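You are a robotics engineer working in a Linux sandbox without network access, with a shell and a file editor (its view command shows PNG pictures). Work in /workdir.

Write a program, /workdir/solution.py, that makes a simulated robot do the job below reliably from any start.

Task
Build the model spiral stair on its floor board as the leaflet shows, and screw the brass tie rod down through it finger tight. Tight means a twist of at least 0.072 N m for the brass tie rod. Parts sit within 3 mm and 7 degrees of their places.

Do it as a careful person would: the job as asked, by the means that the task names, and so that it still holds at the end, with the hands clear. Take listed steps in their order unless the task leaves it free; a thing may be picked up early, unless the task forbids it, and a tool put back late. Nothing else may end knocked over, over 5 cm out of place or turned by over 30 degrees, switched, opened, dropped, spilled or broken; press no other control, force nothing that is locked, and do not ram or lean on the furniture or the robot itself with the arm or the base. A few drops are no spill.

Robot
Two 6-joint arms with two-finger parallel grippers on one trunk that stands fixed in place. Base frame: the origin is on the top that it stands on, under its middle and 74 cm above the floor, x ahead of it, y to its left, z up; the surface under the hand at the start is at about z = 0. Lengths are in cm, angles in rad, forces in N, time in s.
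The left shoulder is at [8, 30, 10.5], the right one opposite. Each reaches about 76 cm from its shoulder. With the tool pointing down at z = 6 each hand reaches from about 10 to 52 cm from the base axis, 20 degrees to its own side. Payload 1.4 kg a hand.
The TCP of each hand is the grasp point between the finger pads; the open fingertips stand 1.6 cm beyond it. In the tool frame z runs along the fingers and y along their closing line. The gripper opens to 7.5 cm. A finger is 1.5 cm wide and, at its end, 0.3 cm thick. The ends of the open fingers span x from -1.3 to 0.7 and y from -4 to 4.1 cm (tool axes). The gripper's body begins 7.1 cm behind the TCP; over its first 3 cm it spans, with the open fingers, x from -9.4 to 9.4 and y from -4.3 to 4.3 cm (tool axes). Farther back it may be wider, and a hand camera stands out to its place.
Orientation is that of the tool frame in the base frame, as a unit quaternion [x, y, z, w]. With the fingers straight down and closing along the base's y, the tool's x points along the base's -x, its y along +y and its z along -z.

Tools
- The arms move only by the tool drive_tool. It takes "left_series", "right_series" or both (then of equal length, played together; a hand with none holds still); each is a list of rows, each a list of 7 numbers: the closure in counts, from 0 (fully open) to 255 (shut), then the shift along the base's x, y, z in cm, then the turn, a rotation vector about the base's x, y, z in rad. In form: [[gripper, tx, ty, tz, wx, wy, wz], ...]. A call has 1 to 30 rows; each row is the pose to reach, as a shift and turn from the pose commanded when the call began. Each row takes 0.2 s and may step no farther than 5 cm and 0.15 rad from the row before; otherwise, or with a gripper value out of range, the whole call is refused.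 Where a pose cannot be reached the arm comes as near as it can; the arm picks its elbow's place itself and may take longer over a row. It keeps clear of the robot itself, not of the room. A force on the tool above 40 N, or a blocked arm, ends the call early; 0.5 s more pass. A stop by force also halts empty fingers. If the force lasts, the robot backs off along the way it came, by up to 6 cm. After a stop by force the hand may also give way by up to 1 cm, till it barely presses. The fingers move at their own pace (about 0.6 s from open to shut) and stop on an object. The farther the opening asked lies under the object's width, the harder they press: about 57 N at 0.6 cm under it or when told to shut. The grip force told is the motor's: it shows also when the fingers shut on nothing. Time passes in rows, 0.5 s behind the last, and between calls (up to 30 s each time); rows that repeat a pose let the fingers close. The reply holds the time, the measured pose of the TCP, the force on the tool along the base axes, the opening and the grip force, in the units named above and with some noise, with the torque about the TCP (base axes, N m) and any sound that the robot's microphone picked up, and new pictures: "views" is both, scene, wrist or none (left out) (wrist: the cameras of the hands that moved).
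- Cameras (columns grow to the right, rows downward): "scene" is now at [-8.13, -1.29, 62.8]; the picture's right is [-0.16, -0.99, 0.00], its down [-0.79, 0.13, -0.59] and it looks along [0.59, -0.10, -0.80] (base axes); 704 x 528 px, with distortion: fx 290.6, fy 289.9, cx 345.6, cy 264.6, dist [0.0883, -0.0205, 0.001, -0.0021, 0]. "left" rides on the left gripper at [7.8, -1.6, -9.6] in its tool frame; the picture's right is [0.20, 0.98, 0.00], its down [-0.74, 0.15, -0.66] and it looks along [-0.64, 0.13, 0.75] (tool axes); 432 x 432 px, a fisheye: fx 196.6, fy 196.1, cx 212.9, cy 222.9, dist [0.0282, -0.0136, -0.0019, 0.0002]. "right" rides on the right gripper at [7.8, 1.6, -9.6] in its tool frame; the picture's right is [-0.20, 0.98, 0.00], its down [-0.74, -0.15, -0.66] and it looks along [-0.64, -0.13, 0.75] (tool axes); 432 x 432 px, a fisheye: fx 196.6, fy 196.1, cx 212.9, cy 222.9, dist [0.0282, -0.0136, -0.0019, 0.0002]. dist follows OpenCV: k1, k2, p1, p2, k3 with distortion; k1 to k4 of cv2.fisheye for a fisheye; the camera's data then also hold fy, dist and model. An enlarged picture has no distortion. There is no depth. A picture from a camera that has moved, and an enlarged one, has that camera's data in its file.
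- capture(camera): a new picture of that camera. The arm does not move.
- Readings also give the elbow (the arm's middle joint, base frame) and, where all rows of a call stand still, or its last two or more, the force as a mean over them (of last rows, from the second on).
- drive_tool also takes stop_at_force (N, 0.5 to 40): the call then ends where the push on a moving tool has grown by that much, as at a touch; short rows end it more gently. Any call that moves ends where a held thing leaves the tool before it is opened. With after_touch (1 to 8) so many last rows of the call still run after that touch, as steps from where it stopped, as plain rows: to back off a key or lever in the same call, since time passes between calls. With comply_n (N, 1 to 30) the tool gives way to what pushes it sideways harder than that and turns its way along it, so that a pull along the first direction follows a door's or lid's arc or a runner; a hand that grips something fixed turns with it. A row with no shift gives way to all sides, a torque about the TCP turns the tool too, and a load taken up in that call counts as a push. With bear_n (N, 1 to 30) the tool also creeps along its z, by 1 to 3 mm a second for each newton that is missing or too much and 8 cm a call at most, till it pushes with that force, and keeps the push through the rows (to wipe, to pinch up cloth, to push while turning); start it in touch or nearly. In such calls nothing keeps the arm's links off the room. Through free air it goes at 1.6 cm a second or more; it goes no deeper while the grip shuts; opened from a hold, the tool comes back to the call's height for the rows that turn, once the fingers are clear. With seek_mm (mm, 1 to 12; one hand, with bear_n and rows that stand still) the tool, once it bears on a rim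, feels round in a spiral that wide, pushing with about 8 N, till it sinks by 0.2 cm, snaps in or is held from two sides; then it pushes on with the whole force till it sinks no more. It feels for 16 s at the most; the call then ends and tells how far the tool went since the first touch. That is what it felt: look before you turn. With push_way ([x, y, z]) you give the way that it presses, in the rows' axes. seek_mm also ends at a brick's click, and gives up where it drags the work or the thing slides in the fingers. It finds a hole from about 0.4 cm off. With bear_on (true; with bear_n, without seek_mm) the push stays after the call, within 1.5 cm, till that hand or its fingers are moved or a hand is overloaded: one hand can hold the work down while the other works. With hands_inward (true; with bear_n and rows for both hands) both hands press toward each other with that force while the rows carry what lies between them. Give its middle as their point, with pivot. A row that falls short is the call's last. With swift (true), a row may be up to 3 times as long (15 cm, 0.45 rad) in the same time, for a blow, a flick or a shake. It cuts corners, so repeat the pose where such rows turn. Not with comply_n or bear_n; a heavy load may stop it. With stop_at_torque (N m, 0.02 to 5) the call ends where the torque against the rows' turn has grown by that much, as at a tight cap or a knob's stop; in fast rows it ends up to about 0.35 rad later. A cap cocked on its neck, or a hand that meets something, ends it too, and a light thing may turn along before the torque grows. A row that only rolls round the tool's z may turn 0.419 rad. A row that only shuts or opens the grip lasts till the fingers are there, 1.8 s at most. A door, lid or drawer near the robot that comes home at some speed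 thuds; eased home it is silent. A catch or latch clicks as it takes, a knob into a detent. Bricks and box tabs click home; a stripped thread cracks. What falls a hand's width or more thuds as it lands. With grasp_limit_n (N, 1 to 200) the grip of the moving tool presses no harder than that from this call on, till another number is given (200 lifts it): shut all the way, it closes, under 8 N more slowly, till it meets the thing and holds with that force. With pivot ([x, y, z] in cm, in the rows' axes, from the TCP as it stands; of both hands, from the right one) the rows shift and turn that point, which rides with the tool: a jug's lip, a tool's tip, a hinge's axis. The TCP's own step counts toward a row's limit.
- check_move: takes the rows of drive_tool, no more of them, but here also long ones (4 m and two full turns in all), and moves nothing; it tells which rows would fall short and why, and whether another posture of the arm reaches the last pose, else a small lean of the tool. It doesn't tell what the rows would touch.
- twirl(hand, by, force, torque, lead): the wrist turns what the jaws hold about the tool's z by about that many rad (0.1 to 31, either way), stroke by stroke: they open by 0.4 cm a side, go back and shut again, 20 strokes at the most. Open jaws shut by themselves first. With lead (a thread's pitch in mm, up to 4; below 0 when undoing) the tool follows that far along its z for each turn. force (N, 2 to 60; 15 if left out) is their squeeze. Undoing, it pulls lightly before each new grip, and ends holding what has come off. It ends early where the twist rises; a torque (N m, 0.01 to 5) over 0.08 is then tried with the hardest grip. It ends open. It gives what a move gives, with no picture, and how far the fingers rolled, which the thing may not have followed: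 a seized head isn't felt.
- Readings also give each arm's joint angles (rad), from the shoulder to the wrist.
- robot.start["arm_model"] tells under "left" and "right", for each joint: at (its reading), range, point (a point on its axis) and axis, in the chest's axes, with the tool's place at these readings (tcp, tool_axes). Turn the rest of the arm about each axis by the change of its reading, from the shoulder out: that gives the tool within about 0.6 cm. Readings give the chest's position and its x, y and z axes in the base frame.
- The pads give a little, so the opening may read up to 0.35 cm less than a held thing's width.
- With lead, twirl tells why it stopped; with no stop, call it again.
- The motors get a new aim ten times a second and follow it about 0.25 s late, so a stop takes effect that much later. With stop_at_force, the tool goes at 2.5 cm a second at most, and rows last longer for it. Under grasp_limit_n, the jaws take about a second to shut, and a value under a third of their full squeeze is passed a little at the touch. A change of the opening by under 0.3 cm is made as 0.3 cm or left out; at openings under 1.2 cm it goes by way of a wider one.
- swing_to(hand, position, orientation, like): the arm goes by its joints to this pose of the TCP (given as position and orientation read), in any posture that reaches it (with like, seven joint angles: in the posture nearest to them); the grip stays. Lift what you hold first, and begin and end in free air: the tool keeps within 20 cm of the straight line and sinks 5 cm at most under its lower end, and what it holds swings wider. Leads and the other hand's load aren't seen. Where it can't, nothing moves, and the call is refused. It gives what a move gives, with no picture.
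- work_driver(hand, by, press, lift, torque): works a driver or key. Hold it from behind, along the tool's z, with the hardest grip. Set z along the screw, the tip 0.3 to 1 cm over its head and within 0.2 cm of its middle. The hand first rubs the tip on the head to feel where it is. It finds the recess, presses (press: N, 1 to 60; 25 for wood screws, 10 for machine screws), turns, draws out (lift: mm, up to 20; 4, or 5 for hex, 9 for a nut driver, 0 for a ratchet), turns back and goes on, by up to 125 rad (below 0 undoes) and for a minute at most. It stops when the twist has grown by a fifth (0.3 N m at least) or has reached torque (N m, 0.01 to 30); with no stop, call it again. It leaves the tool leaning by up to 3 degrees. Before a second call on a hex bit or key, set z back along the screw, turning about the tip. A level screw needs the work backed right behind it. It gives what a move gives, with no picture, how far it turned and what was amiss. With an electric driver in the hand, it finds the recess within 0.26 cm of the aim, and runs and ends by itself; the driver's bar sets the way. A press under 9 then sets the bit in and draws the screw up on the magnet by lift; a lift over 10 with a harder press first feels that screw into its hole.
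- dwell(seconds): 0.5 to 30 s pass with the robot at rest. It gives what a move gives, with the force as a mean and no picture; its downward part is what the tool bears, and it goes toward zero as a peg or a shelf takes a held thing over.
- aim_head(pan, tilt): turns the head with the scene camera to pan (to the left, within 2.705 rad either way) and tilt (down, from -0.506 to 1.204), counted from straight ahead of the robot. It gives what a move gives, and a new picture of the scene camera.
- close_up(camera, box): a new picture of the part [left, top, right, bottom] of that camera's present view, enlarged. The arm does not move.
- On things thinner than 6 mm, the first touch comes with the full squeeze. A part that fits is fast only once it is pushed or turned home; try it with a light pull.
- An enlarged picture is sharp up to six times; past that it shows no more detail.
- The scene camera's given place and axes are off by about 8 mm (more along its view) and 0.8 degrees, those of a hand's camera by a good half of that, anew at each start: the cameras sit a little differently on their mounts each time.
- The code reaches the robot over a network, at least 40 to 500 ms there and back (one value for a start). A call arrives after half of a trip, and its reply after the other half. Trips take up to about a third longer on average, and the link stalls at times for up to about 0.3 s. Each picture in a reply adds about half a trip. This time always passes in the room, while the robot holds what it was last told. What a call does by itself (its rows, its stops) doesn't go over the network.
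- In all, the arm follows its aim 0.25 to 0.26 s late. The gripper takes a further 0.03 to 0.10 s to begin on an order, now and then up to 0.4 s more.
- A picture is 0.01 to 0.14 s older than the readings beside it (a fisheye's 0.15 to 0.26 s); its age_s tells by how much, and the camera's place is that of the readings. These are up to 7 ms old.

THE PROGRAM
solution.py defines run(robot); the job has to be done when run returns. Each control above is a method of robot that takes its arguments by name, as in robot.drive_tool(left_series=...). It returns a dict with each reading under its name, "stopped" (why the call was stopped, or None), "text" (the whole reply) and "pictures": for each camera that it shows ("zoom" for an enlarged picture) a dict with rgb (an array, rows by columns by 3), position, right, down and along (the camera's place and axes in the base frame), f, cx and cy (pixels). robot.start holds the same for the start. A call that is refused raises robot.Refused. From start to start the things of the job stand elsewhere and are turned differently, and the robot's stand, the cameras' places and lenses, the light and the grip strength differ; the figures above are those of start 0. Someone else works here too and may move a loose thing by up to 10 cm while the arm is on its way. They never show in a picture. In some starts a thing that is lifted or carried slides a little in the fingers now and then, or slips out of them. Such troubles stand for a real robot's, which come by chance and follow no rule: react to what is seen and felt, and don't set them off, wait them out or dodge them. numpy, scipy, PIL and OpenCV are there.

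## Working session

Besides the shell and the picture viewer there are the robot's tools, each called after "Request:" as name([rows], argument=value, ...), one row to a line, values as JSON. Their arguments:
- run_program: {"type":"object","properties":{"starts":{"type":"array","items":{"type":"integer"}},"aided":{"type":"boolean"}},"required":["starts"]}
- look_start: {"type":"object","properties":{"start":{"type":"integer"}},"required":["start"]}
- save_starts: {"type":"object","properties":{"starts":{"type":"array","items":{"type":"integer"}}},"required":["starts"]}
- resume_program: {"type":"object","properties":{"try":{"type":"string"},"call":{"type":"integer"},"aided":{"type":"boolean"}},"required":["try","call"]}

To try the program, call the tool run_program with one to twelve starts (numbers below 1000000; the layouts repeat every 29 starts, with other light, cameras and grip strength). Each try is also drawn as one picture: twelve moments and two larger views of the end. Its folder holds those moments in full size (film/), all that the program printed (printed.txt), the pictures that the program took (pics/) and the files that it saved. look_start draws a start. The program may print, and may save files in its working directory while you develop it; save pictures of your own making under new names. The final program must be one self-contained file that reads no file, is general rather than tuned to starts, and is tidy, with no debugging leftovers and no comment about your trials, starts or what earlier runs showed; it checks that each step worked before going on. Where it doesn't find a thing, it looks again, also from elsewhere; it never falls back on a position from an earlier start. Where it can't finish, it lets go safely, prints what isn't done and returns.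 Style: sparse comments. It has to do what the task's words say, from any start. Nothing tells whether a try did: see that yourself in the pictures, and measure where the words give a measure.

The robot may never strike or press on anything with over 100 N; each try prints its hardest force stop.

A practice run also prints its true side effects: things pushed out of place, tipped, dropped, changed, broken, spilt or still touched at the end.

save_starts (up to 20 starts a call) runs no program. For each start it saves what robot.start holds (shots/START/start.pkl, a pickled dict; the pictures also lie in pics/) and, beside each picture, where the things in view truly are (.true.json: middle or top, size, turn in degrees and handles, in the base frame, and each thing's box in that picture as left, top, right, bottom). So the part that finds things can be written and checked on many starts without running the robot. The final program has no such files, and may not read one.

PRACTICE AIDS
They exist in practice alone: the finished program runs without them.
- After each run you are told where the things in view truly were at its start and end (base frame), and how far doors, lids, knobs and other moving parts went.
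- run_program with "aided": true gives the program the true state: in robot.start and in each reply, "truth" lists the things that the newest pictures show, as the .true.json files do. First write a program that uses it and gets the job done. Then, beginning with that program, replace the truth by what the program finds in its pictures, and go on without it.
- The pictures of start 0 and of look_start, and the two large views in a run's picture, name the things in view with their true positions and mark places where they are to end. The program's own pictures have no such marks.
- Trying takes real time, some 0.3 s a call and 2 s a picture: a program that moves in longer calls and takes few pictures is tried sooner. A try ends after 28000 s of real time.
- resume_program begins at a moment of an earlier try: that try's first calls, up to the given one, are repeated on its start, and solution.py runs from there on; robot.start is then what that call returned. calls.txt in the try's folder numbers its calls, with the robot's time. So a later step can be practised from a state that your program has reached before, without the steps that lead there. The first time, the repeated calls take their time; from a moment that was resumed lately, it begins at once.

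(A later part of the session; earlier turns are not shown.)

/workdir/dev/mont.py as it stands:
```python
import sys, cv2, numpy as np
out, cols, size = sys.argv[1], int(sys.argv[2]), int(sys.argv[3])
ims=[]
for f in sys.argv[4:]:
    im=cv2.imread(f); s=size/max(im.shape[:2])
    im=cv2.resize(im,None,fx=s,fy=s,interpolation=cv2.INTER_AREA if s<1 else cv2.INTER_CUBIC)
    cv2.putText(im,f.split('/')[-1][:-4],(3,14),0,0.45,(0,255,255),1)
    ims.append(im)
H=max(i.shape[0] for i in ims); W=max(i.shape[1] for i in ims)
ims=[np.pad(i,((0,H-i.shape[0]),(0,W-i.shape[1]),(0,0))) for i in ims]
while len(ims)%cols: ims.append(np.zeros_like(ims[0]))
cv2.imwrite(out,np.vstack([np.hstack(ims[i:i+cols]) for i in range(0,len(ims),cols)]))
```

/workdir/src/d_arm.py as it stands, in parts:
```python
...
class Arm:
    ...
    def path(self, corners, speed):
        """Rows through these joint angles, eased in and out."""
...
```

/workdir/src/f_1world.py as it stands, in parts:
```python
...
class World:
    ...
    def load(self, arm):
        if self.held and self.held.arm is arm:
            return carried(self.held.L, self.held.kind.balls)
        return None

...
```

Request:
run_program(starts=[5,6,7,8,9,10,11], aided=true)

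```text
start 5: the program ran to its end; ended at 1092 s after 698 calls; force stops 0; side effects: none; picture: runs/021_start5/film.png
truly, at the start (base frame, cm): stair floor board middle [27.6, -9.7, 3.2], turned -85.0 degrees; stair tread middle [44.0, -14.8, 3.3], turned 50.0 degrees; stair tread middle [23.2, -32.1, 3.3], turned -150.0 degrees; stair tread middle [17.1, 11.6, 3.3], turned 106.0 degrees; stair tread middle [23.5, -24.5, 3.3], turned -161.0 degrees; stair tread middle [25.2, 9.0, 3.3], turned -154.0 degrees; stair tread middle [43.4, 3.4, 3.3], turned 80.0 degrees; stair tread middle [37.1, 6.6, 3.3], turned 80.0 degrees; stair tread middle [35.0, -33.2, 3.3], turned 149.0 degrees; stair tread middle [8.5, 13.2, 3.3], turned -165.0 degrees; stair landing middle [49.7, -30.2, 3.4], turned -93.0 degrees; brass tie rod middle [25.4, 19.1, 9.6], turned 90.0 degrees; fire log pack middle [35.0, 35.0, 0.9], turned -82.0 degrees; brick panel pack middle [24.5, 35.0, 0.8], turned -10.0 degrees; brown card box right lid wing middle [32.5, 45.9, 0.2], turned to 0.0 degrees (shut 90.0, open 0.0); brown card box right back ear middle [23.8, 44.8, 0.2], turned to 0.0 degrees (shut 90.0, open 0.0)
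truly, at the end (base frame, cm): stair floor board middle [27.6, -9.8, 3.2], turned -85.0 degrees; stair tread middle [29.1, -11.9, 14.0], turned -56.0 degrees; stair tread middle [26.5, -12.1, 11.0], turned -116.0 degrees; stair tread middle [29.9, -10.9, 15.5], turned -27.0 degrees; stair tread middle [27.8, -12.3, 12.5], turned -86.0 degrees; stair tread middle [25.2, -8.6, 6.5], turned 155.0 degrees; stair tread middle [30.2, -9.6, 17.0], turned 3.0 degrees; stair tread middle [25.0, -10.0, 8.0], turned -175.0 degrees; stair tread middle [25.5, -11.2, 9.5], turned -145.0 degrees; stair tread middle [29.8, -8.3, 18.5], turned 33.0 degrees; stair landing middle [27.1, -6.6, 20.0], turned 63.0 degrees; brass tie rod middle [27.6, -9.8, 11.3], turned 68.0 degrees; brown card box back wall middle [23.8, 55.0, 0.2], turned to -0.0 degrees (shut 90.0, open 0.0); brown card box right back ear middle [23.8, 44.8, 0.2], turned to 0.0 degrees (shut 90.0, open 0.0); brown card box middle [14.8, 55.0, 0.2], turned -90.0 degrees; brown card box lid middle [32.3, 55.0, 0.2], turned to -0.0 degrees (shut 90.0, open 0.0)
truly, parts that move: brown card box right lid wing turns from 90 (shut) to 0 (open) degrees: 0 at the start, 0 to 0 on the way, 0 at the end; brown card box right back ear turns from 90 (shut) to 0 (open) degrees: 0 at the start, 0 to 0 on the way, 0 at the end; brown card box back wall turns from 90 (shut) to 0 (open) degrees: -0 at the start, -0 to -0 on the way, -0 at the end; brown card box lid turns from 90 (shut) to 0 (open) degrees: -0 at the start, -0 to -0 on the way, -0 at the end
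None
real 2293 cpu 78 stack 10 tight True []

start 6: the program ran to its end; ended at 1144 s after 696 calls; force stops 0; side effects: none; picture: runs/021_start6/film.png
truly, at the start (base frame, cm): stair floor board middle [32.3, 15.0, 3.2], turned -87.0 degrees; stair tread middle [18.1, 42.5, 3.3], turned 31.0 degrees; stair tread middle [14.2, -4.2, 3.3], turned -56.0 degrees; stair tread middle [13.3, 14.4, 3.3], turned -74.0 degrees; stair tread middle [23.4, -12.5, 3.3], turned 104.0 degrees; stair tread middle [47.4, 11.7, 3.3], turned -103.0 degrees; stair tread middle [16.7, 24.0, 3.3], turned 117.0 degrees; stair tread middle [44.8, 32.2, 3.3], turned -82.0 degrees; stair tread middle [28.2, 0.1, 3.3], turned 27.0 degrees; stair tread middle [33.2, 33.8, 3.3], turned -177.0 degrees; stair landing middle [42.9, -12.0, 3.4], turned -100.0 degrees; brass tie rod middle [25.4, 39.1, 9.6], turned 90.0 degrees; red doll t-shirt middle [35.8, -37.8, 2.0], its own corners (two of the hem, then the upper outer ends) [[31.4, -35.7, 0.1], [34.6, -36.1, 0.2], [29.6, -34.8, 0.3], [38.9, -43.2, 0.1]], the middle of its top edge [36.6, -30.9, 0.2], 28% lying open; leaflet middle [62.6, 14.6, 13.3], turned -90.0 degrees; fire log pack middle [35.0, 55.0, 0.9], turned -82.0 degrees; brick panel pack middle [24.5, 55.0, 0.8], turned -10.0 degrees
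truly, at the end (base frame, cm): stair floor board middle [32.3, 15.0, 3.2], turned -87.0 degrees; stair tread middle [32.3, 12.4, 12.5], turned -89.0 degrees; stair tread middle [34.9, 15.0, 17.0], turned 0.0 degrees; stair tread middle [33.6, 12.8, 14.0], turned -59.0 degrees; stair tread middle [30.1, 13.7, 9.5], turned -148.0 degrees; stair tread middle [34.6, 13.7, 15.5], turned -30.0 degrees; stair tread middle [31.1, 12.7, 11.0], turned -119.0 degrees; stair tread middle [29.7, 14.9, 8.0], turned -178.0 degrees; stair tread middle [34.6, 16.3, 18.4], turned 29.0 degrees; stair tread middle [30.0, 16.2, 6.5], turned 153.0 degrees; stair landing middle [32.1, 18.2, 20.0], turned 58.0 degrees; brass tie rod middle [32.3, 15.0, 11.3], turned 8.0 degrees; brick panel pack middle [24.5, 55.0, 0.8], turned -10.0 degrees; fire log pack middle [35.0, 55.0, 0.9], turned -82.0 degrees; brown card box right back ear middle [23.8, 64.8, 0.2], turned to 0.0 degrees (shut 90.0, open 0.0); brown card box right side middle [14.8, 64.8, 0.2], turned to -0.0 degrees (shut 90.0, open 0.0)
truly, parts that move: brown card box right back ear turns from 90 (shut) to 0 (open) degrees: 0 at the start, 0 to 0 on the way, 0 at the end; brown card box right side turns from 90 (shut) to 0 (open) degrees: -0 at the start, -0 to -0 on the way, -0 at the end; brown card box right lid wing turns from 90 (shut) to 0 (open) degrees: 0 at the start, 0 to 0 on the way, 0 at the end
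None
real 2466 cpu 102 stack 10 tight True ['the board is not to be seen', 'the knob is not to be seen']

start 7: the program ran to its end; ended at 1059 s after 692 calls; force stops 0; side effects: none; picture: runs/021_start7/film.png
truly, at the start (base frame, cm): stair floor board middle [30.6, -11.7, 3.2], turned -90.0 degrees; stair tread middle [14.1, -21.6, 3.3], turned -159.0 degrees; stair tread middle [22.1, -38.2, 3.3], turned -60.0 degrees; stair tread middle [3.8, 12.7, 3.3], turned 103.0 degrees; stair tread middle [7.7, -12.3, 3.3], turned 173.0 degrees; stair tread middle [38.0, 20.9, 3.3], turned -25.0 degrees; stair tread middle [26.5, -27.7, 3.3], turned 99.0 degrees; stair tread middle [13.7, -2.5, 3.3], turned 86.0 degrees; stair tread middle [31.4, 9.1, 3.3], turned 78.0 degrees; stair tread middle [22.0, 5.2, 3.3], turned 110.0 degrees; stair landing middle [44.6, -27.9, 3.4], turned 171.0 degrees; brass tie rod middle [20.4, 19.1, 9.6], turned 90.0 degrees; fire log pack middle [30.0, 35.0, 0.9], turned -82.0 degrees; brown card box right lid wing middle [27.5, 45.9, 0.2], turned to 0.0 degrees (shut 90.0, open 0.0); brick panel pack middle [19.5, 35.0, 0.8], turned -10.0 degrees; leaflet middle [56.4, 48.5, 13.3], turned -90.0 degrees
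truly, at the end (base frame, cm): stair floor board middle [30.7, -11.7, 3.2], turned -90.0 degrees; stair tread middle [28.1, -11.7, 8.0], turned -180.0 degrees; stair tread middle [29.4, -14.0, 11.0], turned -120.0 degrees; stair tread middle [32.0, -13.9, 14.0], turned -60.0 degrees; stair tread middle [28.4, -13.0, 9.5], turned -150.0 degrees; stair tread middle [30.7, -14.3, 12.5], turned -90.0 degrees; stair tread middle [28.4, -10.4, 6.5], turned 150.0 degrees; stair tread middle [33.3, -11.7, 17.0], turned 0.0 degrees; stair tread middle [32.9, -13.0, 15.5], turned -30.0 degrees; stair tread middle [32.9, -10.5, 18.5], turned 30.0 degrees; stair landing middle [30.3, -8.6, 20.0], turned 60.0 degrees; brass tie rod middle [30.7, -11.7, 11.3], turned 109.0 degrees; red doll t-shirt middle [30.8, -57.8, 2.0], its own corners (two of the hem, then the upper outer ends) [[26.4, -55.7, 0.1], [29.6, -56.1, 0.2], [24.6, -54.8, 0.3], [33.9, -63.2, 0.1]], the middle of its top edge [31.6, -50.9, 0.2], 28% lying open; brown card box lid middle [27.3, 55.0, 0.2], turned to -0.0 degrees (shut 90.0, open 0.0); brown card box back wall middle [18.8, 55.0, 0.2], turned to -0.0 degrees (shut 90.0, open 0.0); brown card box right lid wing middle [27.5, 45.9, 0.2], turned to 0.0 degrees (shut 90.0, open 0.0)
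truly, parts that move: brown card box right lid wing turns from 90 (shut) to 0 (open) degrees: 0 at the start, 0 to 0 on the way, 0 at the end; brown card box lid turns from 90 (shut) to 0 (open) degrees: -0 at the start, -0 to -0 on the way, -0 at the end; brown card box back wall turns from 90 (shut) to 0 (open) degrees: -0 at the start, -0 to -0 on the way, -0 at the end; brown card box right back ear turns from 90 (shut) to 0 (open) degrees: 0 at the start, 0 to 0 on the way, 0 at the end
None
real 2309 cpu 87 stack 10 tight True []

start 8: the program ran to its end; ended at 3250 s after 3345 calls; force stops 0; side effects: none; picture: runs/021_start8/film.png
truly, at the start (base frame, cm): stair floor board middle [30.8, -8.4, 3.2], turned -87.0 degrees; stair tread middle [15.9, 21.7, 3.3], turned 101.0 degrees; stair tread middle [15.6, -25.5, 3.3], turned -34.0 degrees; stair tread middle [47.3, 1.6, 3.3], turned 147.0 degrees; stair tread middle [37.6, 9.4, 3.3], turned 79.0 degrees; stair tread middle [46.4, -9.9, 3.3], turned -118.0 degrees; stair tread middle [35.8, -25.6, 3.3], turned -90.0 degrees; stair tread middle [41.8, 19.8, 3.3], turned 139.0 degrees; stair tread middle [43.7, -23.7, 3.3], turned -64.0 degrees; stair tread middle [21.3, 8.3, 3.3], turned -38.0 degrees; stair landing middle [26.3, -31.4, 3.4], turned 36.0 degrees; brass tie rod middle [25.4, 19.1, 9.6], turned 90.0 degrees; fire log pack middle [35.0, 35.0, 0.9], turned -82.0 degrees; brick panel pack middle [24.5, 35.0, 0.8], turned -10.0 degrees; brown card box right lid wing middle [32.5, 45.9, 0.2], turned to 0.0 degrees (shut 90.0, open 0.0); brown card box right back ear middle [23.8, 44.8, 0.2], turned to 0.0 degrees (shut 90.0, open 0.0)
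truly, at the end (base frame, cm): stair floor board middle [30.8, -8.4, 3.2], turned -87.0 degrees; stair tread middle [15.9, 21.7, 3.3], turned 101.0 degrees; stair tread middle [15.6, -25.5, 3.3], turned -34.0 degrees; stair tread middle [28.2, -8.5, 8.0], turned -178.0 degrees; stair tread middle [37.6, 9.4, 3.3], turned 79.0 degrees; stair tread middle [29.5, -10.7, 11.0], turned -118.0 degrees; stair tread middle [30.8, -10.9, 12.5], turned -88.0 degrees; stair tread middle [28.5, -7.2, 6.5], turned 153.0 degrees; stair tread middle [32.1, -10.5, 14.0], turned -57.0 degrees; stair tread middle [28.6, -9.8, 9.5], turned -148.0 degrees; stair landing middle [26.3, -31.4, 3.4], turned 36.0 degrees; brass tie rod middle [25.4, 19.1, 9.6], turned 90.0 degrees; brown card box back wall middle [23.8, 55.0, 0.2], turned to -0.0 degrees (shut 90.0, open 0.0); brown card box middle [14.8, 55.0, 0.2], turned -90.0 degrees; brown card box right back ear middle [23.8, 44.8, 0.2], turned to 0.0 degrees (shut 90.0, open 0.0); red doll t-shirt middle [35.8, -57.8, 2.0], its own corners (two of the hem, then the upper outer ends) [[31.4, -55.7, 0.1], [34.6, -56.1, 0.2], [29.6, -54.8, 0.3], [38.9, -63.2, 0.1]], the middle of its top edge [36.6, -50.9, 0.2], 28% lying open
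truly, parts that move: brown card box right lid wing turns from 90 (shut) to 0 (open) degrees: 0 at the start, 0 to 0 on the way, 0 at the end; brown card box right back ear turns from 90 (shut) to 0 (open) degrees: 0 at the start, 0 to 0 on the way, 0 at the end; brown card box back wall turns from 90 (shut) to 0 (open) degrees: -0 at the start, -0 to -0 on the way, -0 at the end; brown card box lid turns from 90 (shut) to 0 (open) degrees: -0 at the start, -0 to -0 on the way, -0 at the end; brown card box lid flap turns from 90 (shut) to 0 (open) degrees: 0 at the start, 0 to 0 on the way, 0 at the end
it goes on for too long
real 3771 cpu 737 stack 6 tight False []

start 9: the program ran to its end; ended at 1089 s after 663 calls; force stops 0; side effects: none; picture: runs/021_start9/film.png
truly, at the start (base frame, cm): stair floor board middle [31.1, -9.3, 3.2], turned -88.0 degrees; stair tread middle [26.2, 8.7, 3.3], turned 179.0 degrees; stair tread middle [20.1, -28.9, 3.3], turned 88.0 degrees; stair tread middle [15.8, -16.3, 3.3], turned -61.0 degrees; stair tread middle [46.0, -16.9, 3.3], turned -15.0 degrees; stair tread middle [15.2, 16.3, 3.3], turned 65.0 degrees; stair tread middle [31.6, -33.6, 3.3], turned -36.0 degrees; stair tread middle [45.0, 5.5, 3.3], turned 5.0 degrees; stair tread middle [33.3, -24.8, 3.3], turned -20.0 degrees; stair tread middle [41.9, 15.7, 3.3], turned -74.0 degrees; stair landing middle [48.6, -28.1, 3.4], turned -112.0 degrees; brass tie rod middle [25.4, 19.1, 9.6], turned 90.0 degrees; fire log pack middle [35.0, 35.0, 0.9], turned -82.0 degrees; brick panel pack middle [24.5, 35.0, 0.8], turned -10.0 degrees; brown card box right lid wing middle [32.5, 45.9, 0.2], turned to 0.0 degrees (shut 90.0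, open 0.0); brown card box right back ear middle [23.8, 44.8, 0.2], turned to 0.0 degrees (shut 90.0, open 0.0)
truly, at the end (base frame, cm): stair floor board middle [25.0, -12.1, 3.2], turned -24.0 degrees; stair tread middle [15.7, -36.8, 4.5], turned 108.0 degrees; stair tread middle [18.6, -38.9, 6.0], turned -168.0 degrees; stair tread middle [19.8, -40.5, 5.9], turned -125.0 degrees; stair tread middle [14.8, -35.4, 3.1], turned 88.0 degrees; stair tread middle [25.1, -42.2, 4.2], turned -90.0 degrees; stair tread middle [27.3, -41.6, 4.2], turned -65.0 degrees; stair tread middle [23.2, -42.2, 4.8], turned -100.0 degrees; stair tread middle [21.4, -41.7, 5.4], turned -111.0 degrees; stair tread middle [17.4, -37.3, 5.4], turned 120.0 degrees; stair landing middle [29.7, -38.9, 4.6], turned 0.0 degrees; brass tie rod middle [20.6, -39.0, 4.0], turned 62.0 degrees; leaflet middle [62.4, -6.0, 13.3], turned -90.0 degrees; brown card box back wall middle [23.8, 55.0, 0.2], turned to -0.0 degrees (shut 90.0, open 0.0); brown card box middle [14.8, 55.0, 0.2], turned -90.0 degrees; brown card box right back ear middle [23.8, 44.8, 0.2], turned to 0.0 degrees (shut 90.0, open 0.0)
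truly, parts that move: brown card box right lid wing turns from 90 (shut) to 0 (open) degrees: 0 at the start, 0 to 0 on the way, 0 at the end; brown card box right back ear turns from 90 (shut) to 0 (open) degrees: 0 at the start, 0 to 0 on the way, 0 at the end; brown card box back wall turns from 90 (shut) to 0 (open) degrees: -0 at the start, -0 to -0 on the way, -0 at the end; brown card box lid turns from 90 (shut) to 0 (open) degrees: -0 at the start, -0 to -0 on the way, -0 at the end
ERR KeyboardInterrupt()
real 1643 cpu 76 stack 0 tight False ['the knob is not to be seen', 'no tread is to be seen', 'no tread is to be seen', 'no tread is to be seen', 'no tread is to be seen', 'no tread is to be seen']

start 10: the program ran to its end; ended at 1024 s after 647 calls; force stops 0; side effects: none; picture: runs/021_start10/film.png
truly, at the start (base frame, cm): stair floor board middle [21.4, 12.1, 3.2], turned -176.0 degrees; stair tread middle [21.6, 29.1, 3.3], turned -49.0 degrees; stair tread middle [21.1, -2.2, 3.3], turned 149.0 degrees; stair tread middle [38.1, 18.0, 3.3], turned 40.0 degrees; stair tread middle [43.0, 8.6, 3.3], turned 103.0 degrees; stair tread middle [41.3, 39.6, 3.3], turned 114.0 degrees; stair tread middle [35.5, -11.4, 3.3], turned -113.0 degrees; stair tread middle [45.7, 28.3, 3.3], turned 8.0 degrees; stair tread middle [26.6, -13.4, 3.3], turned -55.0 degrees; stair tread middle [15.1, 47.6, 3.3], turned -79.0 degrees; stair landing middle [46.1, -3.2, 3.4], turned 76.0 degrees; brass tie rod middle [25.4, 39.1, 9.6], turned 90.0 degrees; red doll t-shirt middle [35.8, -37.8, 2.0], its own corners (two of the hem, then the upper outer ends) [[31.4, -35.7, 0.1], [34.6, -36.1, 0.2], [29.6, -34.8, 0.3], [38.9,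 -43.2, 0.1]], the middle of its top edge [36.6, -30.9, 0.2], 28% lying open; leaflet middle [61.9, 16.1, 13.3], turned -89.0 degrees; fire log pack middle [35.0, 55.0, 0.9], turned -82.0 degrees; brick panel pack middle [24.5, 55.0, 0.8], turned -10.0 degrees
truly, at the end (base frame, cm): stair floor board middle [21.3, 12.3, 3.2], turned -175.0 degrees; stair tread middle [22.7, 10.1, 18.5], turned -56.0 degrees; stair tread middle [19.7, 14.4, 9.5], turned 125.0 degrees; stair tread middle [18.9, 13.4, 11.0], turned 155.0 degrees; stair tread middle [18.6, 12.1, 12.5], turned -175.0 degrees; stair tread middle [22.4, 14.6, 6.5], turned 65.0 degrees; stair tread middle [19.1, 10.8, 14.0], turned -145.0 degrees; stair tread middle [21.4, 9.7, 17.0], turned -86.0 degrees; stair tread middle [20.1, 9.9, 15.5], turned -116.0 degrees; stair tread middle [21.0, 14.9, 8.0], turned 95.0 degrees; stair landing middle [24.4, 12.8, 20.0], turned -26.0 degrees; brass tie rod middle [21.3, 12.3, 11.3], turned -5.0 degrees; brick panel pack middle [24.5, 55.0, 0.8], turned -10.0 degrees; brown card box right back ear middle [23.8, 64.8, 0.2], turned to 0.0 degrees (shut 90.0, open 0.0); fire log pack middle [35.0, 55.0, 0.9], turned -82.0 degrees; brown card box right side middle [14.8, 64.8, 0.2], turned to -0.0 degrees (shut 90.0, open 0.0)
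truly, parts that move: brown card box right back ear turns from 90 (shut) to 0 (open) degrees: 0 at the start, 0 to 0 on the way, 0 at the end; brown card box right side turns from 90 (shut) to 0 (open) degrees: -0 at the start, -0 to -0 on the way, -0 at the end; brown card box right lid wing turns from 90 (shut) to 0 (open) degrees: 0 at the start, 0 to 0 on the way, 0 at the end; brown card box right front ear turns from 90 (shut) to 0 (open) degrees: -0 at the start, -0 to -0 on the way, -0 at the end
None
real 2234 cpu 82 stack 10 tight True []

start 11: the program ran to its end; ended at 663 s after 419 calls; force stops 0; side effects: none; picture: runs/021_start11/film.png
truly, at the start (base frame, cm): stair floor board middle [32.5, -8.0, 3.2], turned -90.0 degrees; stair tread middle [42.9, 21.2, 3.3], turned 34.0 degrees; stair tread middle [17.8, -14.8, 3.3], turned -178.0 degrees; stair tread middle [31.4, 7.7, 3.3], turned 34.0 degrees; stair tread middle [34.5, -24.9, 3.3], turned 144.0 degrees; stair tread middle [41.5, 9.1, 3.3], turned -4.0 degrees; stair tread middle [32.0, -38.3, 3.3], turned -122.0 degrees; stair tread middle [21.3, 9.4, 3.3], turned 121.0 degrees; stair tread middle [17.2, -26.2, 3.3], turned -36.0 degrees; stair tread middle [16.5, -4.3, 3.3], turned 161.0 degrees; stair landing middle [48.0, -18.1, 3.4], turned -141.0 degrees; brass tie rod middle [25.4, 19.1, 9.6], turned 90.0 degrees; fire log pack middle [35.0, 35.0, 0.9], turned -82.0 degrees; brick panel pack middle [24.5, 35.0, 0.8], turned -10.0 degrees; brown card box right lid wing middle [32.5, 45.9, 0.2], turned to 0.0 degrees (shut 90.0, open 0.0); brown card box right back ear middle [23.8, 44.8, 0.2], turned to 0.0 degrees (shut 90.0, open 0.0)
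truly, at the end (base frame, cm): stair floor board middle [32.5, -8.0, 3.2], turned -90.0 degrees; stair tread middle [33.8, -10.2, 13.9], turned -60.0 degrees; stair tread middle [30.2, -6.7, 6.5], turned 150.0 degrees; stair tread middle [34.8, -9.3, 15.4], turned -30.0 degrees; stair tread middle [30.2, -9.3, 9.5], turned -150.0 degrees; stair tread middle [35.2, -8.0, 16.9], turned 0.0 degrees; stair tread middle [32.5, -10.6, 12.4], turned -90.0 degrees; stair tread middle [29.9, -8.0, 8.0], turned -180.0 degrees; stair tread middle [17.2, -26.2, 3.3], turned -36.0 degrees; stair tread middle [31.2, -10.3, 10.9], turned -120.0 degrees; stair landing middle [48.0, -18.1, 3.4], turned -141.0 degrees; brass tie rod middle [25.4, 19.1, 9.6], turned 90.0 degrees; brown card box back wall middle [23.8, 55.0, 0.2], turned to -0.0 degrees (shut 90.0, open 0.0); brown card box right back ear middle [23.8, 44.8, 0.2], turned to 0.0 degrees (shut 90.0, open 0.0); brown card box middle [14.8, 55.0, 0.2], turned -90.0 degrees; brown card box lid middle [32.3, 55.0, 0.2], turned to -0.0 degrees (shut 90.0, open 0.0)
truly, parts that move: brown card box right lid wing turns from 90 (shut) to 0 (open) degrees: 0 at the start, 0 to 0 on the way, 0 at the end; brown card box right back ear turns from 90 (shut) to 0 (open) degrees: 0 at the start, 0 to 0 on the way, 0 at the end; brown card box back wall turns from 90 (shut) to 0 (open) degrees: -0 at the start, -0 to -0 on the way, -0 at the end; brown card box lid turns from 90 (shut) to 0 (open) degrees: -0 at the start, -0 to -0 on the way, -0 at the end
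ERR KeyboardInterrupt()
real 957 cpu 213 stack 8 tight False ['row 1 steps farther than a row can; nothing moved', 'the tread is out of reach', 'the tread is out of reach', 'the tread is out of reach', 'the tread is out of reach', 'the tread is out of reach']
```

```bash
cd /workdir; grep -E "SETBACK|TEXT|STOPPED" runs/021_start{5,6,7,9,10,11}/log.txt | cut -c10-220 | grep -v "out of reach, appr" | head -30; grep -v -E "settle|pulse|detect|STATE|lower |route|   top |innovation|near |in hand|gripped|plan \[|watch" runs/021_start9/log.txt | awk '/rod plan/{f=1} f' | cut -c1-230 | grep -E "thread|turn plan|sight knob|STROKE|SETB" | tail -42
```

```text
start5/log.txt:[686 1071s] STOPPED stopped in row 11 (right hand): the torque grew by the amount asked; the commanded pose is now the measured one
start5/log.txt:[693 1080s] STOPPED stopped in row 3 (right hand): the torque grew by the amount asked; the commanded pose is now the measured one
start6/log.txt:[331 462s] SETBACK the board is not to be seen seek_stair:1426 < acquaint:1418 < pick:1558 < step:1762 < advance:2153 < work:2188
start6/log.txt:[649 1075s] STOPPED stopped in row 8 (left hand): the torque grew by the amount asked; the commanded pose is now the measured one
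start6/log.txt:[654 1079s] SETBACK the knob is not to be seen sight_knob:2093 < screw:2122 < advance:2157 < work:2188
start6/log.txt:[684 1125s] STOPPED stopped in row 3 (left hand): the torque grew by the amount asked; the commanded pose is now the measured one
start6/log.txt:[691 1133s] STOPPED stopped in row 3 (left hand): the torque grew by the amount asked; the commanded pose is now the measured one
start7/log.txt:[679 1037s] STOPPED stopped in row 5 (right hand): the torque grew by the amount asked; the commanded pose is now the measured one
start7/log.txt:[687 1047s] STOPPED stopped in row 3 (right hand): the torque grew by the amount asked; the commanded pose is now the measured one
start9/log.txt:[507 761s] SETBACK the knob is not to be seen sight_knob:2093 < screw:2114 < advance:2157 < work:2188
start9/log.txt:[549 843s] SETBACK no tread is to be seen choose:1515 < step:1760 < advance:2153 < work:2188
start9/log.txt:[578 904s] SETBACK no tread is to be seen choose:1515 < step:1760 < advance:2153 < work:2188
start9/log.txt:[606 968s] SETBACK no tread is to be seen choose:1515 < step:1760 < advance:2153 < work:2188
start9/log.txt:[633 1021s] SETBACK no tread is to be seen choose:1515 < step:1760 < advance:2153 < work:2188
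start9/log.txt:[663 1089s] SETBACK no tread is to be seen choose:1515 < step:1760 < advance:2153 < work:2188
start10/log.txt:[635 1006s] STOPPED stopped in row 5 (left hand): the torque grew by the amount asked; the commanded pose is now the measured one
start10/log.txt:[642 1014s] STOPPED stopped in row 3 (left hand): the torque grew by the amount asked; the commanded pose is now the measured one
start11/log.txt:[345 512s] SETBACK row 1 steps farther than a row can; nothing moved _answer:54 < call:68 < call:672 < send:772 < follow:805 < travel:831 < go:1359 < park:1363 < restage:1529 < choose:1520 < step
start11/log.txt:[368 553s] SETBACK the tread is out of reach choose:1522 < step:1760 < advance:2153 < work:2188
start11/log.txt:[380 553s] SETBACK the tread is out of reach choose:1522 < step:1760 < advance:2153 < work:2188
start11/log.txt:[392 553s] SETBACK the tread is out of reach choose:1522 < step:1760 < advance:2153 < work:2188
start11/log.txt:[404 553s] SETBACK the tread is out of reach choose:1522 < step:1760 < advance:2153 < work:2188
start11/log.txt:[416 553s] SETBACK the tread is out of reach choose:1522 < step:1760 < advance:2153 < work:2188
[429 666s] threading 3.629 [70. 80.]
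[466 707s] thread 17.579 17.543 lean [ 0.27 -0.38 -0.    0.1   0.11  0.  ] steer [0. 0. 0. 0. 0. 0.] slip [-0.11  0.03  0.03] 0.899 F [0.9 0.3 0.1]
[470 711s] thread 16.043 15.95 lean [ 0.29 -0.1  -0.   -0.44 -0.02  0.  ] steer [-0.19  0.27  0.    0.    0.    0.  ] slip [-0.13 -0.    0.03] 0.892 F [ 2.1 -0.5  0.7]
[474 715s] thread 13.45 13.344 lean [ 0.03 -0.13 -0.   -0.18 -0.06  0.  ] steer [-0.4   0.33  0.    0.    0.    0.  ] slip [-0.13  0.01  0.03] 0.901 F [ 0.3 -0.4 -0.8]
[478 720s] thread 10.844 10.837 lean [ 0.32 -0.21 -0.   -0.02  0.09  0.  ] steer [-0.42  0.42  0.    0.09  0.03  0.  ] slip [-0.11  0.    0.02] 0.901 F [ 0.8 -0.6  1.3]
[482 724s] thread 8.337 8.342 lean [ 0.22 -0.27 -0.   -0.03 -0.04  0.  ] steer [-0.64  0.57  0.    0.1  -0.02  0.  ] slip [-0.12  0.01  0.02] 0.868 F [ 2.2 -0.9  2.2]
[486 729s] thread 5.837 5.888 lean [ 0.42 -0.34 -0.   -0.12 -0.08  0.  ] steer [-0.79  0.76  0.    0.11  0.    0.  ] slip [-0.08  0.01  0.05] 0.856 F [ 0.2  1.  -1.5]
[490 734s] thread 3.337 3.487 lean [ 0.42  0.58 -0.   -0.54  0.12  0.  ] steer [-1.08  0.99  0.    0.17  0.05  0.  ] slip [-0.09 -0.01  0.03] 0.837 F [ 0.9 -0.2  0.6]
[494 737s] thread 2.95 3.169 lean [ 0.52 -0.25 -0.   -0.06  0.17  0.  ] steer [-1.38  0.59  0.    0.44 -0.02  0.  ] slip [-0.07  0.04  0.05] 0.708 F [ 1.8 -0.3  1.2]
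[498 747s] turn plan -3.988 right 0.5 [100.   0.]
[507 761s] SETBACK the knob is not to be seen sight_knob:2093 < screw:2114 < advance:2157 < work:2188
[549 843s] SETBACK no tread is to be seen choose:1515 < step:1760 < advance:2153 < work:2188
[578 904s] SETBACK no tread is to be seen choose:1515 < step:1760 < advance:2153 < work:2188
[606 968s] SETBACK no tread is to be seen choose:1515 < step:1760 < advance:2153 < work:2188
[633 1021s] SETBACK no tread is to be seen choose:1515 < step:1760 < advance:2153 < work:2188
[663 1089s] SETBACK no tread is to be seen choose:1515 < step:1760 < advance:2153 < work:2188
```

```bash
cd /workdir; f() { awk -F'[[ ]' -v a=$2 -v b=$3 '$2>=a && $2<=b' runs/021_start$1/log.txt | grep -v -E "STATE|plan \[" | cut -c1-230; }; f 9 494 514; python3 - <<'E'
import pickle,numpy as np
log,data=pickle.load(open('runs/021_start9/data.pkl','rb'))
for i in range(493,510):
    n,a,r=log[i]
    print(i+1,n,r.get('t'),[k for k in a], 'L',r.get('left_position'),r.get('left_contact_force'),'R',r.get('right_position'),r.get('right_contact_force'), [l for l in r['text'].split('\n') if 'ound' in l])
E
ls runs/021_start9 | grep -E "d0(49|50|51)"; ls runs/021_start9/film
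```

```text
[494 737s]    watch [30.58 -8.88 16.55 62.26  1.7  -0.01] 0.822 680
[494 737s] thread 2.95 3.169 lean [ 0.52 -0.25 -0.   -0.06  0.17  0.  ] steer [-1.38  0.59  0.    0.44 -0.02  0.  ] slip [-0.07  0.04  0.05] 0.708 F [ 1.8 -0.3  1.2]
[495 741s]       lower 0.419 [ 0.   14.68  0.    0.    0.    0.  ] got [-3.19  4.8   1.1  -3.61 -8.55  0.43]
[498 747s] turn plan -3.988 right 0.5 [100.   0.]
[498 747s] route right 2 [[29.0, -11.0, 27.0], [29.0, -11.0, 24.0]]
[501 752s] sight knob [ 0.01 -0.    0.61] in hand [-0.23  1.52  5.76] 0.637 0.899 innov [  5.35 -12.49  -0.29   5.29   3.71   1.88]
[504 756s] sight knob [0.01 0.   0.57] in hand [ 0.85 -0.31  2.06] 0.662 0.884 innov [-0.08  2.88  5.09  0.7  -0.14  0.18]
[507 761s] sight knob [ 0.   -0.    0.31] in hand [0.16 0.2  2.05] 0.559 0.234 innov [-3.08 -2.18  1.2   0.19  0.   -0.28]
[507 761s] SETBACK the knob is not to be seen sight_knob:2093 < screw:2114 < advance:2157 < work:2188
[508 765s] route right 2 [[32.0, -16.0, 29.0], [24.0, -53.0, 25.0]]
[511 770s]    detect floor board 0.674 [30.82 -9.12 -0.39  1.12 -1.49  4.62] 0.449 1423
[514 770s]    detect floor board 0.663 [30.42 -8.86 -0.01  1.99  1.1   0.11] 0.843 982
[514 770s] floor board [30.42 -8.86 -0.01  1.99  1.1   0.11] 1.507
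494 close_up None ['camera', 'box'] L None None R None None []
495 drive_tool 740.8 ['right_series'] L [22.77, 53.76, 25.02] [0.9, 0.9, 0.2] R [31.07, -9.5, 19.93] [-0.6, -0.4, 2.1] []
496 drive_tool 742.0 ['right_series', 'grasp_limit_n'] L [22.77, 53.76, 25.01] [-0.2, 0.2, 0.4] R [31.12, -9.49, 20.01] [0.6, 0.6, 1.5] []
497 dwell 744.3 ['seconds'] L [22.77, 53.76, 25.01] [0.1, 0.6, 0.6] R [31.12, -9.5, 20.0] [1.0, 0.6, 1.7] []
498 drive_tool 747.3 ['right_series'] L [22.77, 53.76, 25.01] [-0.7, 0.3, 0.0] R [31.13, -12.81, 22.28] [2.1, -1.1, 2.4] []
499 drive_tool 751.6 ['right_series'] L [22.77, 53.76, 25.01] [-0.1, 0.2, 0.0] R [29.89, -10.36, 24.49] [1.0, 0.6, 0.9] []
500 capture None ['camera'] L None None R None None []
501 close_up None ['camera', 'box'] L None None R None None []
502 drive_tool 756.1 ['right_series'] L [22.77, 53.76, 25.01] [-1.0, -0.8, 0.1] R [29.93, -6.73, 21.78] [2.3, 0.3, 1.8] []
503 capture None ['camera'] L None None R None None []
504 close_up None ['camera', 'box'] L None None R None None []
505 drive_tool 760.7 ['right_series'] L [22.78, 53.76, 25.01] [-0.3, 0.4, -1.1] R [30.08, -7.73, 21.13] [1.4, 1.0, 1.2] []
506 capture None ['camera'] L None None R None None []
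507 close_up None ['camera', 'box'] L None None R None None []
508 drive_tool 764.6 ['right_series'] L [22.78, 53.76, 25.01] [0.2, 0.1, 0.5] R [28.52, -7.6, 23.73] [0.0, -1.4, -1.4] []
509 drive_tool 770.5 ['right_series'] L [22.78, 53.76, 25.01] [0.3, -1.0, -0.3] R [22.86, -53.46, 25.66] [0.2, 0.4, 1.2] []
510 capture None ['camera'] L None None R None None []
d0490_watch.jpg
d0494_watch.jpg
d0501_knob.jpg
d0504_knob.jpg
d0507_knob.jpg
d0514_find.jpg
d0515_level.jpg
d0516_level.jpg
d0517_level.jpg
d0518_level.jpg
d0519_level.jpg
00_0s.png
01_34s.png
02_85s.png
03_131s.png
04_214s.png
05_296s.png
06_459s.png
07_629s.png
08_771s.png
09_898s.png
10_1025s.png
11_1089s.png
```

```bash
cd /workdir; R=runs/021_start9; python3 dev/mont.py /tmp/w/m.jpg 2 760 $R/d0501_knob.jpg $R/d0507_knob.jpg $R/d0494_watch.jpg $R/d0514_find.jpg;  f() { awk -F'[[ ]' -v a=$2 -v b=$3 '$2>=a && $2<=b' runs/021_start$1/log.txt | grep -v -E "STATE|plan \[|detect" | cut -c1-200; }; f 9 515 549; grep -E "SEATED" $R/log.txt | tr '\n' ' '
```

```text
[515 770s] stack level 9 [ 5.19 -0.64  0.   -0.01 -0.01  2.79] 0.161 80
[516 770s] stack level 8 [ 0.69 -1.25 -0.    0.01 -0.    1.21] 0.246 75
[517 770s] stack level 7 [-2.05  1.96 -0.    0.    0.01 -0.53] 0.154 49
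[518 770s] stack level 6 [ 2.19  1.78  0.    0.01 -0.01  1.86] 0.271 91
[519 770s] stack level 5 [ 1.28 -1.73  0.   -0.   -0.    2.78] 0.287 93
[520 770s] stack level 4 [-1.8   0.74 -0.   -0.03  0.01  3.44] 0.423 113
[521 770s] stack level 3 [ 0.64  4.34 -0.   -0.    0.01  1.99] 0.453 92
[522 770s] stack level 2 [ 0.58  1.66 -0.   -0.01 -0.   -0.47] 0.458 94
[523 770s] stack level 1 [-1.17  0.84  0.   -0.01  0.01 -0.86] 0.423 69
[524 770s] stack level 0 [-0.69  0.34  0.   -0.01 -0.01 -0.68] 0.43 80
[533 770s] parts []
[533 770s] explore right 29.459 [ 43.32 -10.96   0.5 ]
[533 770s] route right 1 [[47.0, -20.0, 16.0]]
[535 789s] explore right 18.011 [ 22.13 -29.92   0.5 ]
[535 789s] route right 1 [[25.0, -32.0, 13.0]]
[537 796s] explore left 16.355 [34.08  9.97  0.5 ]
[537 796s] route right 1 [[24.0, -53.0, 25.0]]
[538 800s] route left 1 [[34.0, 15.0, 14.0]]
[540 804s] explore right 13.689 [ 23.7  -20.72   0.5 ]
[540 804s] route left 1 [[23.0, 54.0, 25.0]]
[541 810s] route right 1 [[23.0, -24.0, 14.0]]
[543 816s] explore left 14.726 [ 16.16 -13.61   0.5 ]
[543 816s] route right 1 [[24.0, -53.0, 25.0]]
[544 822s] route left 1 [[19.0, -8.0, 14.0]]
[546 829s] explore right 13.078 [42.   -5.05  0.5 ]
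[546 829s] route left 1 [[23.0, 54.0, 25.0]]
[547 837s] route right 1 [[44.0, -15.0, 13.0]]
[549 843s] SETBACK no tread is to be seen choose:1515 < step:1760 < advance:2153 < work:2188
[549 843s] route right 1 [[24.0, -53.0, 25.0]]
[67 89s] SEATED 0 0.108 [100 142s] SEATED 1 0.01 [151 225s] SEATED 2 0.875 [205 308s] SEATED 3 0.567 [237 358s] SEATED 4 -0.055 [267 403s] SEATED 5 -0.53 [303 459s] SEATED 6 0.101 [336 516s] SEATED 7 0.428 [376 577s] SEATED 8 -0.247 [412 638s] SEATED 9 -0.001 
```

View /tmp/w/m.jpg

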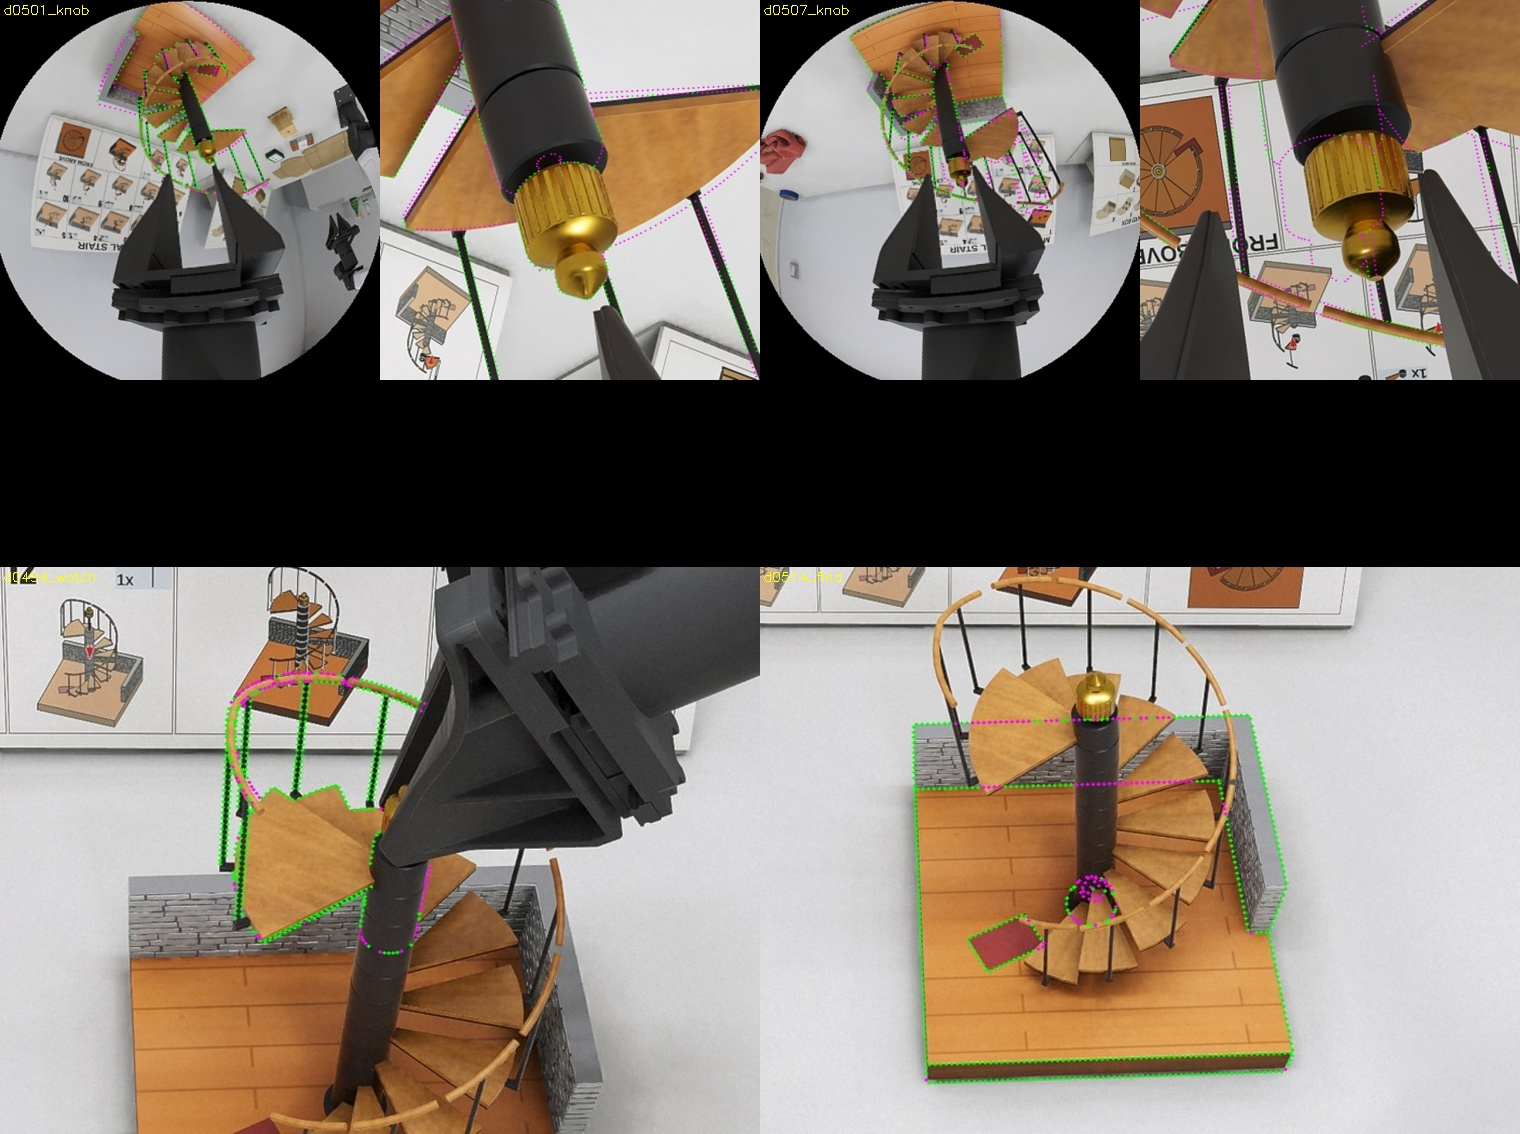

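```bash
cd /workdir; ls runs/021_start9/pics | tail -3; ls runs/021_start9/pics | wc -l; ls runs/021_start9 | grep -v -E "^d0|^state"; sed -n 494,501p runs/021_start9/calls.txt | cut -c1-200; python3 - <<'E'
import pickle,numpy as np
np.set_printoptions(precision=2,suppress=True,linewidth=200)
log,data=pickle.load(open('runs/021_start9/data.pkl','rb'))
for i in (490,494,495,496,497,498):
    n,a,r=log[i]
    print(i+1,n,r.get('right_position'),r.get('right_orientation'),r.get('right_finger_gap'),r.get('right_joint angles'))
    if 'right_series' in a and i>=494: print(np.array(a['right_series'])[[0,len(a['right_series'])//3,-2,-1]])
E
cat > dev/an15.py <<'E'
import sys; sys.path.insert(0,'/workdir/dev')
from lib import *
run='021_start9'
log,data=pickle.load(open(f'/workdir/runs/{run}/data.pkl','rb'))
for t,n,v,i in data:
    if t=='anchor' and n>425 and n<510: print(n,i['by'],i['q'],i['miss']*U)
E
python3 dev/an15.py
```

```text
712_left.png
717_right.json
717_right.png
676
calls.txt
data.pkl
film
film.png
log.txt
pics
printed.txt
solution.py
494 738.6 s close_up
495 740.8 s drive_tool
496 742.0 s drive_tool
497 744.3 s dwell
498 747.3 s drive_tool
499 751.6 s drive_tool
500 751.9 s capture
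501 752.6 s close_up
491 drive_tool [31.0, -9.56, 20.0] [-0.615, 0.642, 0.299, 0.347] 1.49 [0.382, -0.209, 0.0, 1.895, 0.881, 0.763, -0.895]
495 drive_tool [31.07, -9.5, 19.93] [-0.613, 0.642, 0.302, 0.347] 1.49 [0.379, -0.204, 0.0, 1.897, 0.878, 0.754, -0.895]
[[255.     0.19   0.09  -0.47  -0.     0.02  -0.  ]
 [255.     0.25   0.11  -0.68  -0.01   0.03  -0.  ]
 [255.     0.25   0.11  -0.68  -0.01   0.03  -0.  ]
 [255.     0.12   0.06  -0.21  -0.     0.01  -0.  ]]
496 drive_tool [31.12, -9.49, 20.01] [-0.613, 0.641, 0.303, 0.349] 3.29 [0.377, -0.204, 0.0, 1.895, 0.876, 0.752, -0.895]
[[143.    -0.06  -0.     0.35   0.01  -0.01   0.  ]
 [143.    -0.06  -0.     0.35   0.01  -0.01   0.  ]
 [143.    -0.06  -0.     0.35   0.01  -0.01   0.  ]
 [143.    -0.06  -0.     0.35   0.01  -0.01   0.  ]]
497 dwell [31.12, -9.5, 20.0] [-0.613, 0.641, 0.303, 0.349] 3.29 [0.377, -0.204, 0.0, 1.897, 0.876, 0.752, -0.895]
498 drive_tool [31.13, -12.81, 22.28] [-0.615, 0.64, 0.302, 0.349] 3.29 [0.253, -0.195, 0.0, 1.778, 1.108, 0.691, -1.063]
[[143.     0.13  -0.28   1.37   0.03  -0.03   0.01]
 [143.     0.35  -1.66   1.58   0.02  -0.     0.01]
 [143.     0.29  -3.33   2.72   0.01  -0.01   0.01]
 [143.    -0.07  -3.33   2.32  -0.    -0.     0.  ]]
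499 drive_tool [29.89, -10.36, 24.49] [-0.405, 0.873, 0.107, 0.25] 3.29 [0.665, -0.105, 0.0, 1.485, 1.215, 1.48, -0.178]
[[143.     0.19   0.32   0.29  -0.04   0.03  -0.02]
 [143.    -0.79   1.91   4.48  -0.38   0.11  -0.23]
 [143.    -1.3    2.67   2.35  -0.36   0.17  -0.66]
 [143.    -1.34   2.44   2.06  -0.38   0.18  -0.64]]
436 sight_rod [ 0.45 -0.08  1.07  1.32  0.98 -0.53] [-4.84 -2.6   0.13 -0.39 -0.65 -0.17]
440 sight_rod [ 0.45 -0.08  1.07  1.32  0.98 -0.53] [ 0.09  0.07 -0.02 -0.02  0.01 -0.  ]
448 sight_rod [ 0.46 -0.08  1.12  1.32  0.95 -0.59] [ 0.36 -0.41 -0.11  0.05 -0.03  0.05]
456 sight_rod [ 0.44 -0.07  1.13  1.32  0.92 -0.6 ] [ 0.05  0.26  0.3  -0.02 -0.04  0.08]
501 sight_knob [ 0.66 -0.1   1.49  1.22  1.48 -0.18] [ 10.23 -18.15  -3.07   5.29   3.71   1.88]
504 sight_knob [ 0.83 -0.05  1.55  1.1   1.66 -0.06] [-0.23  2.45  5.08  0.7  -0.14  0.18]
```

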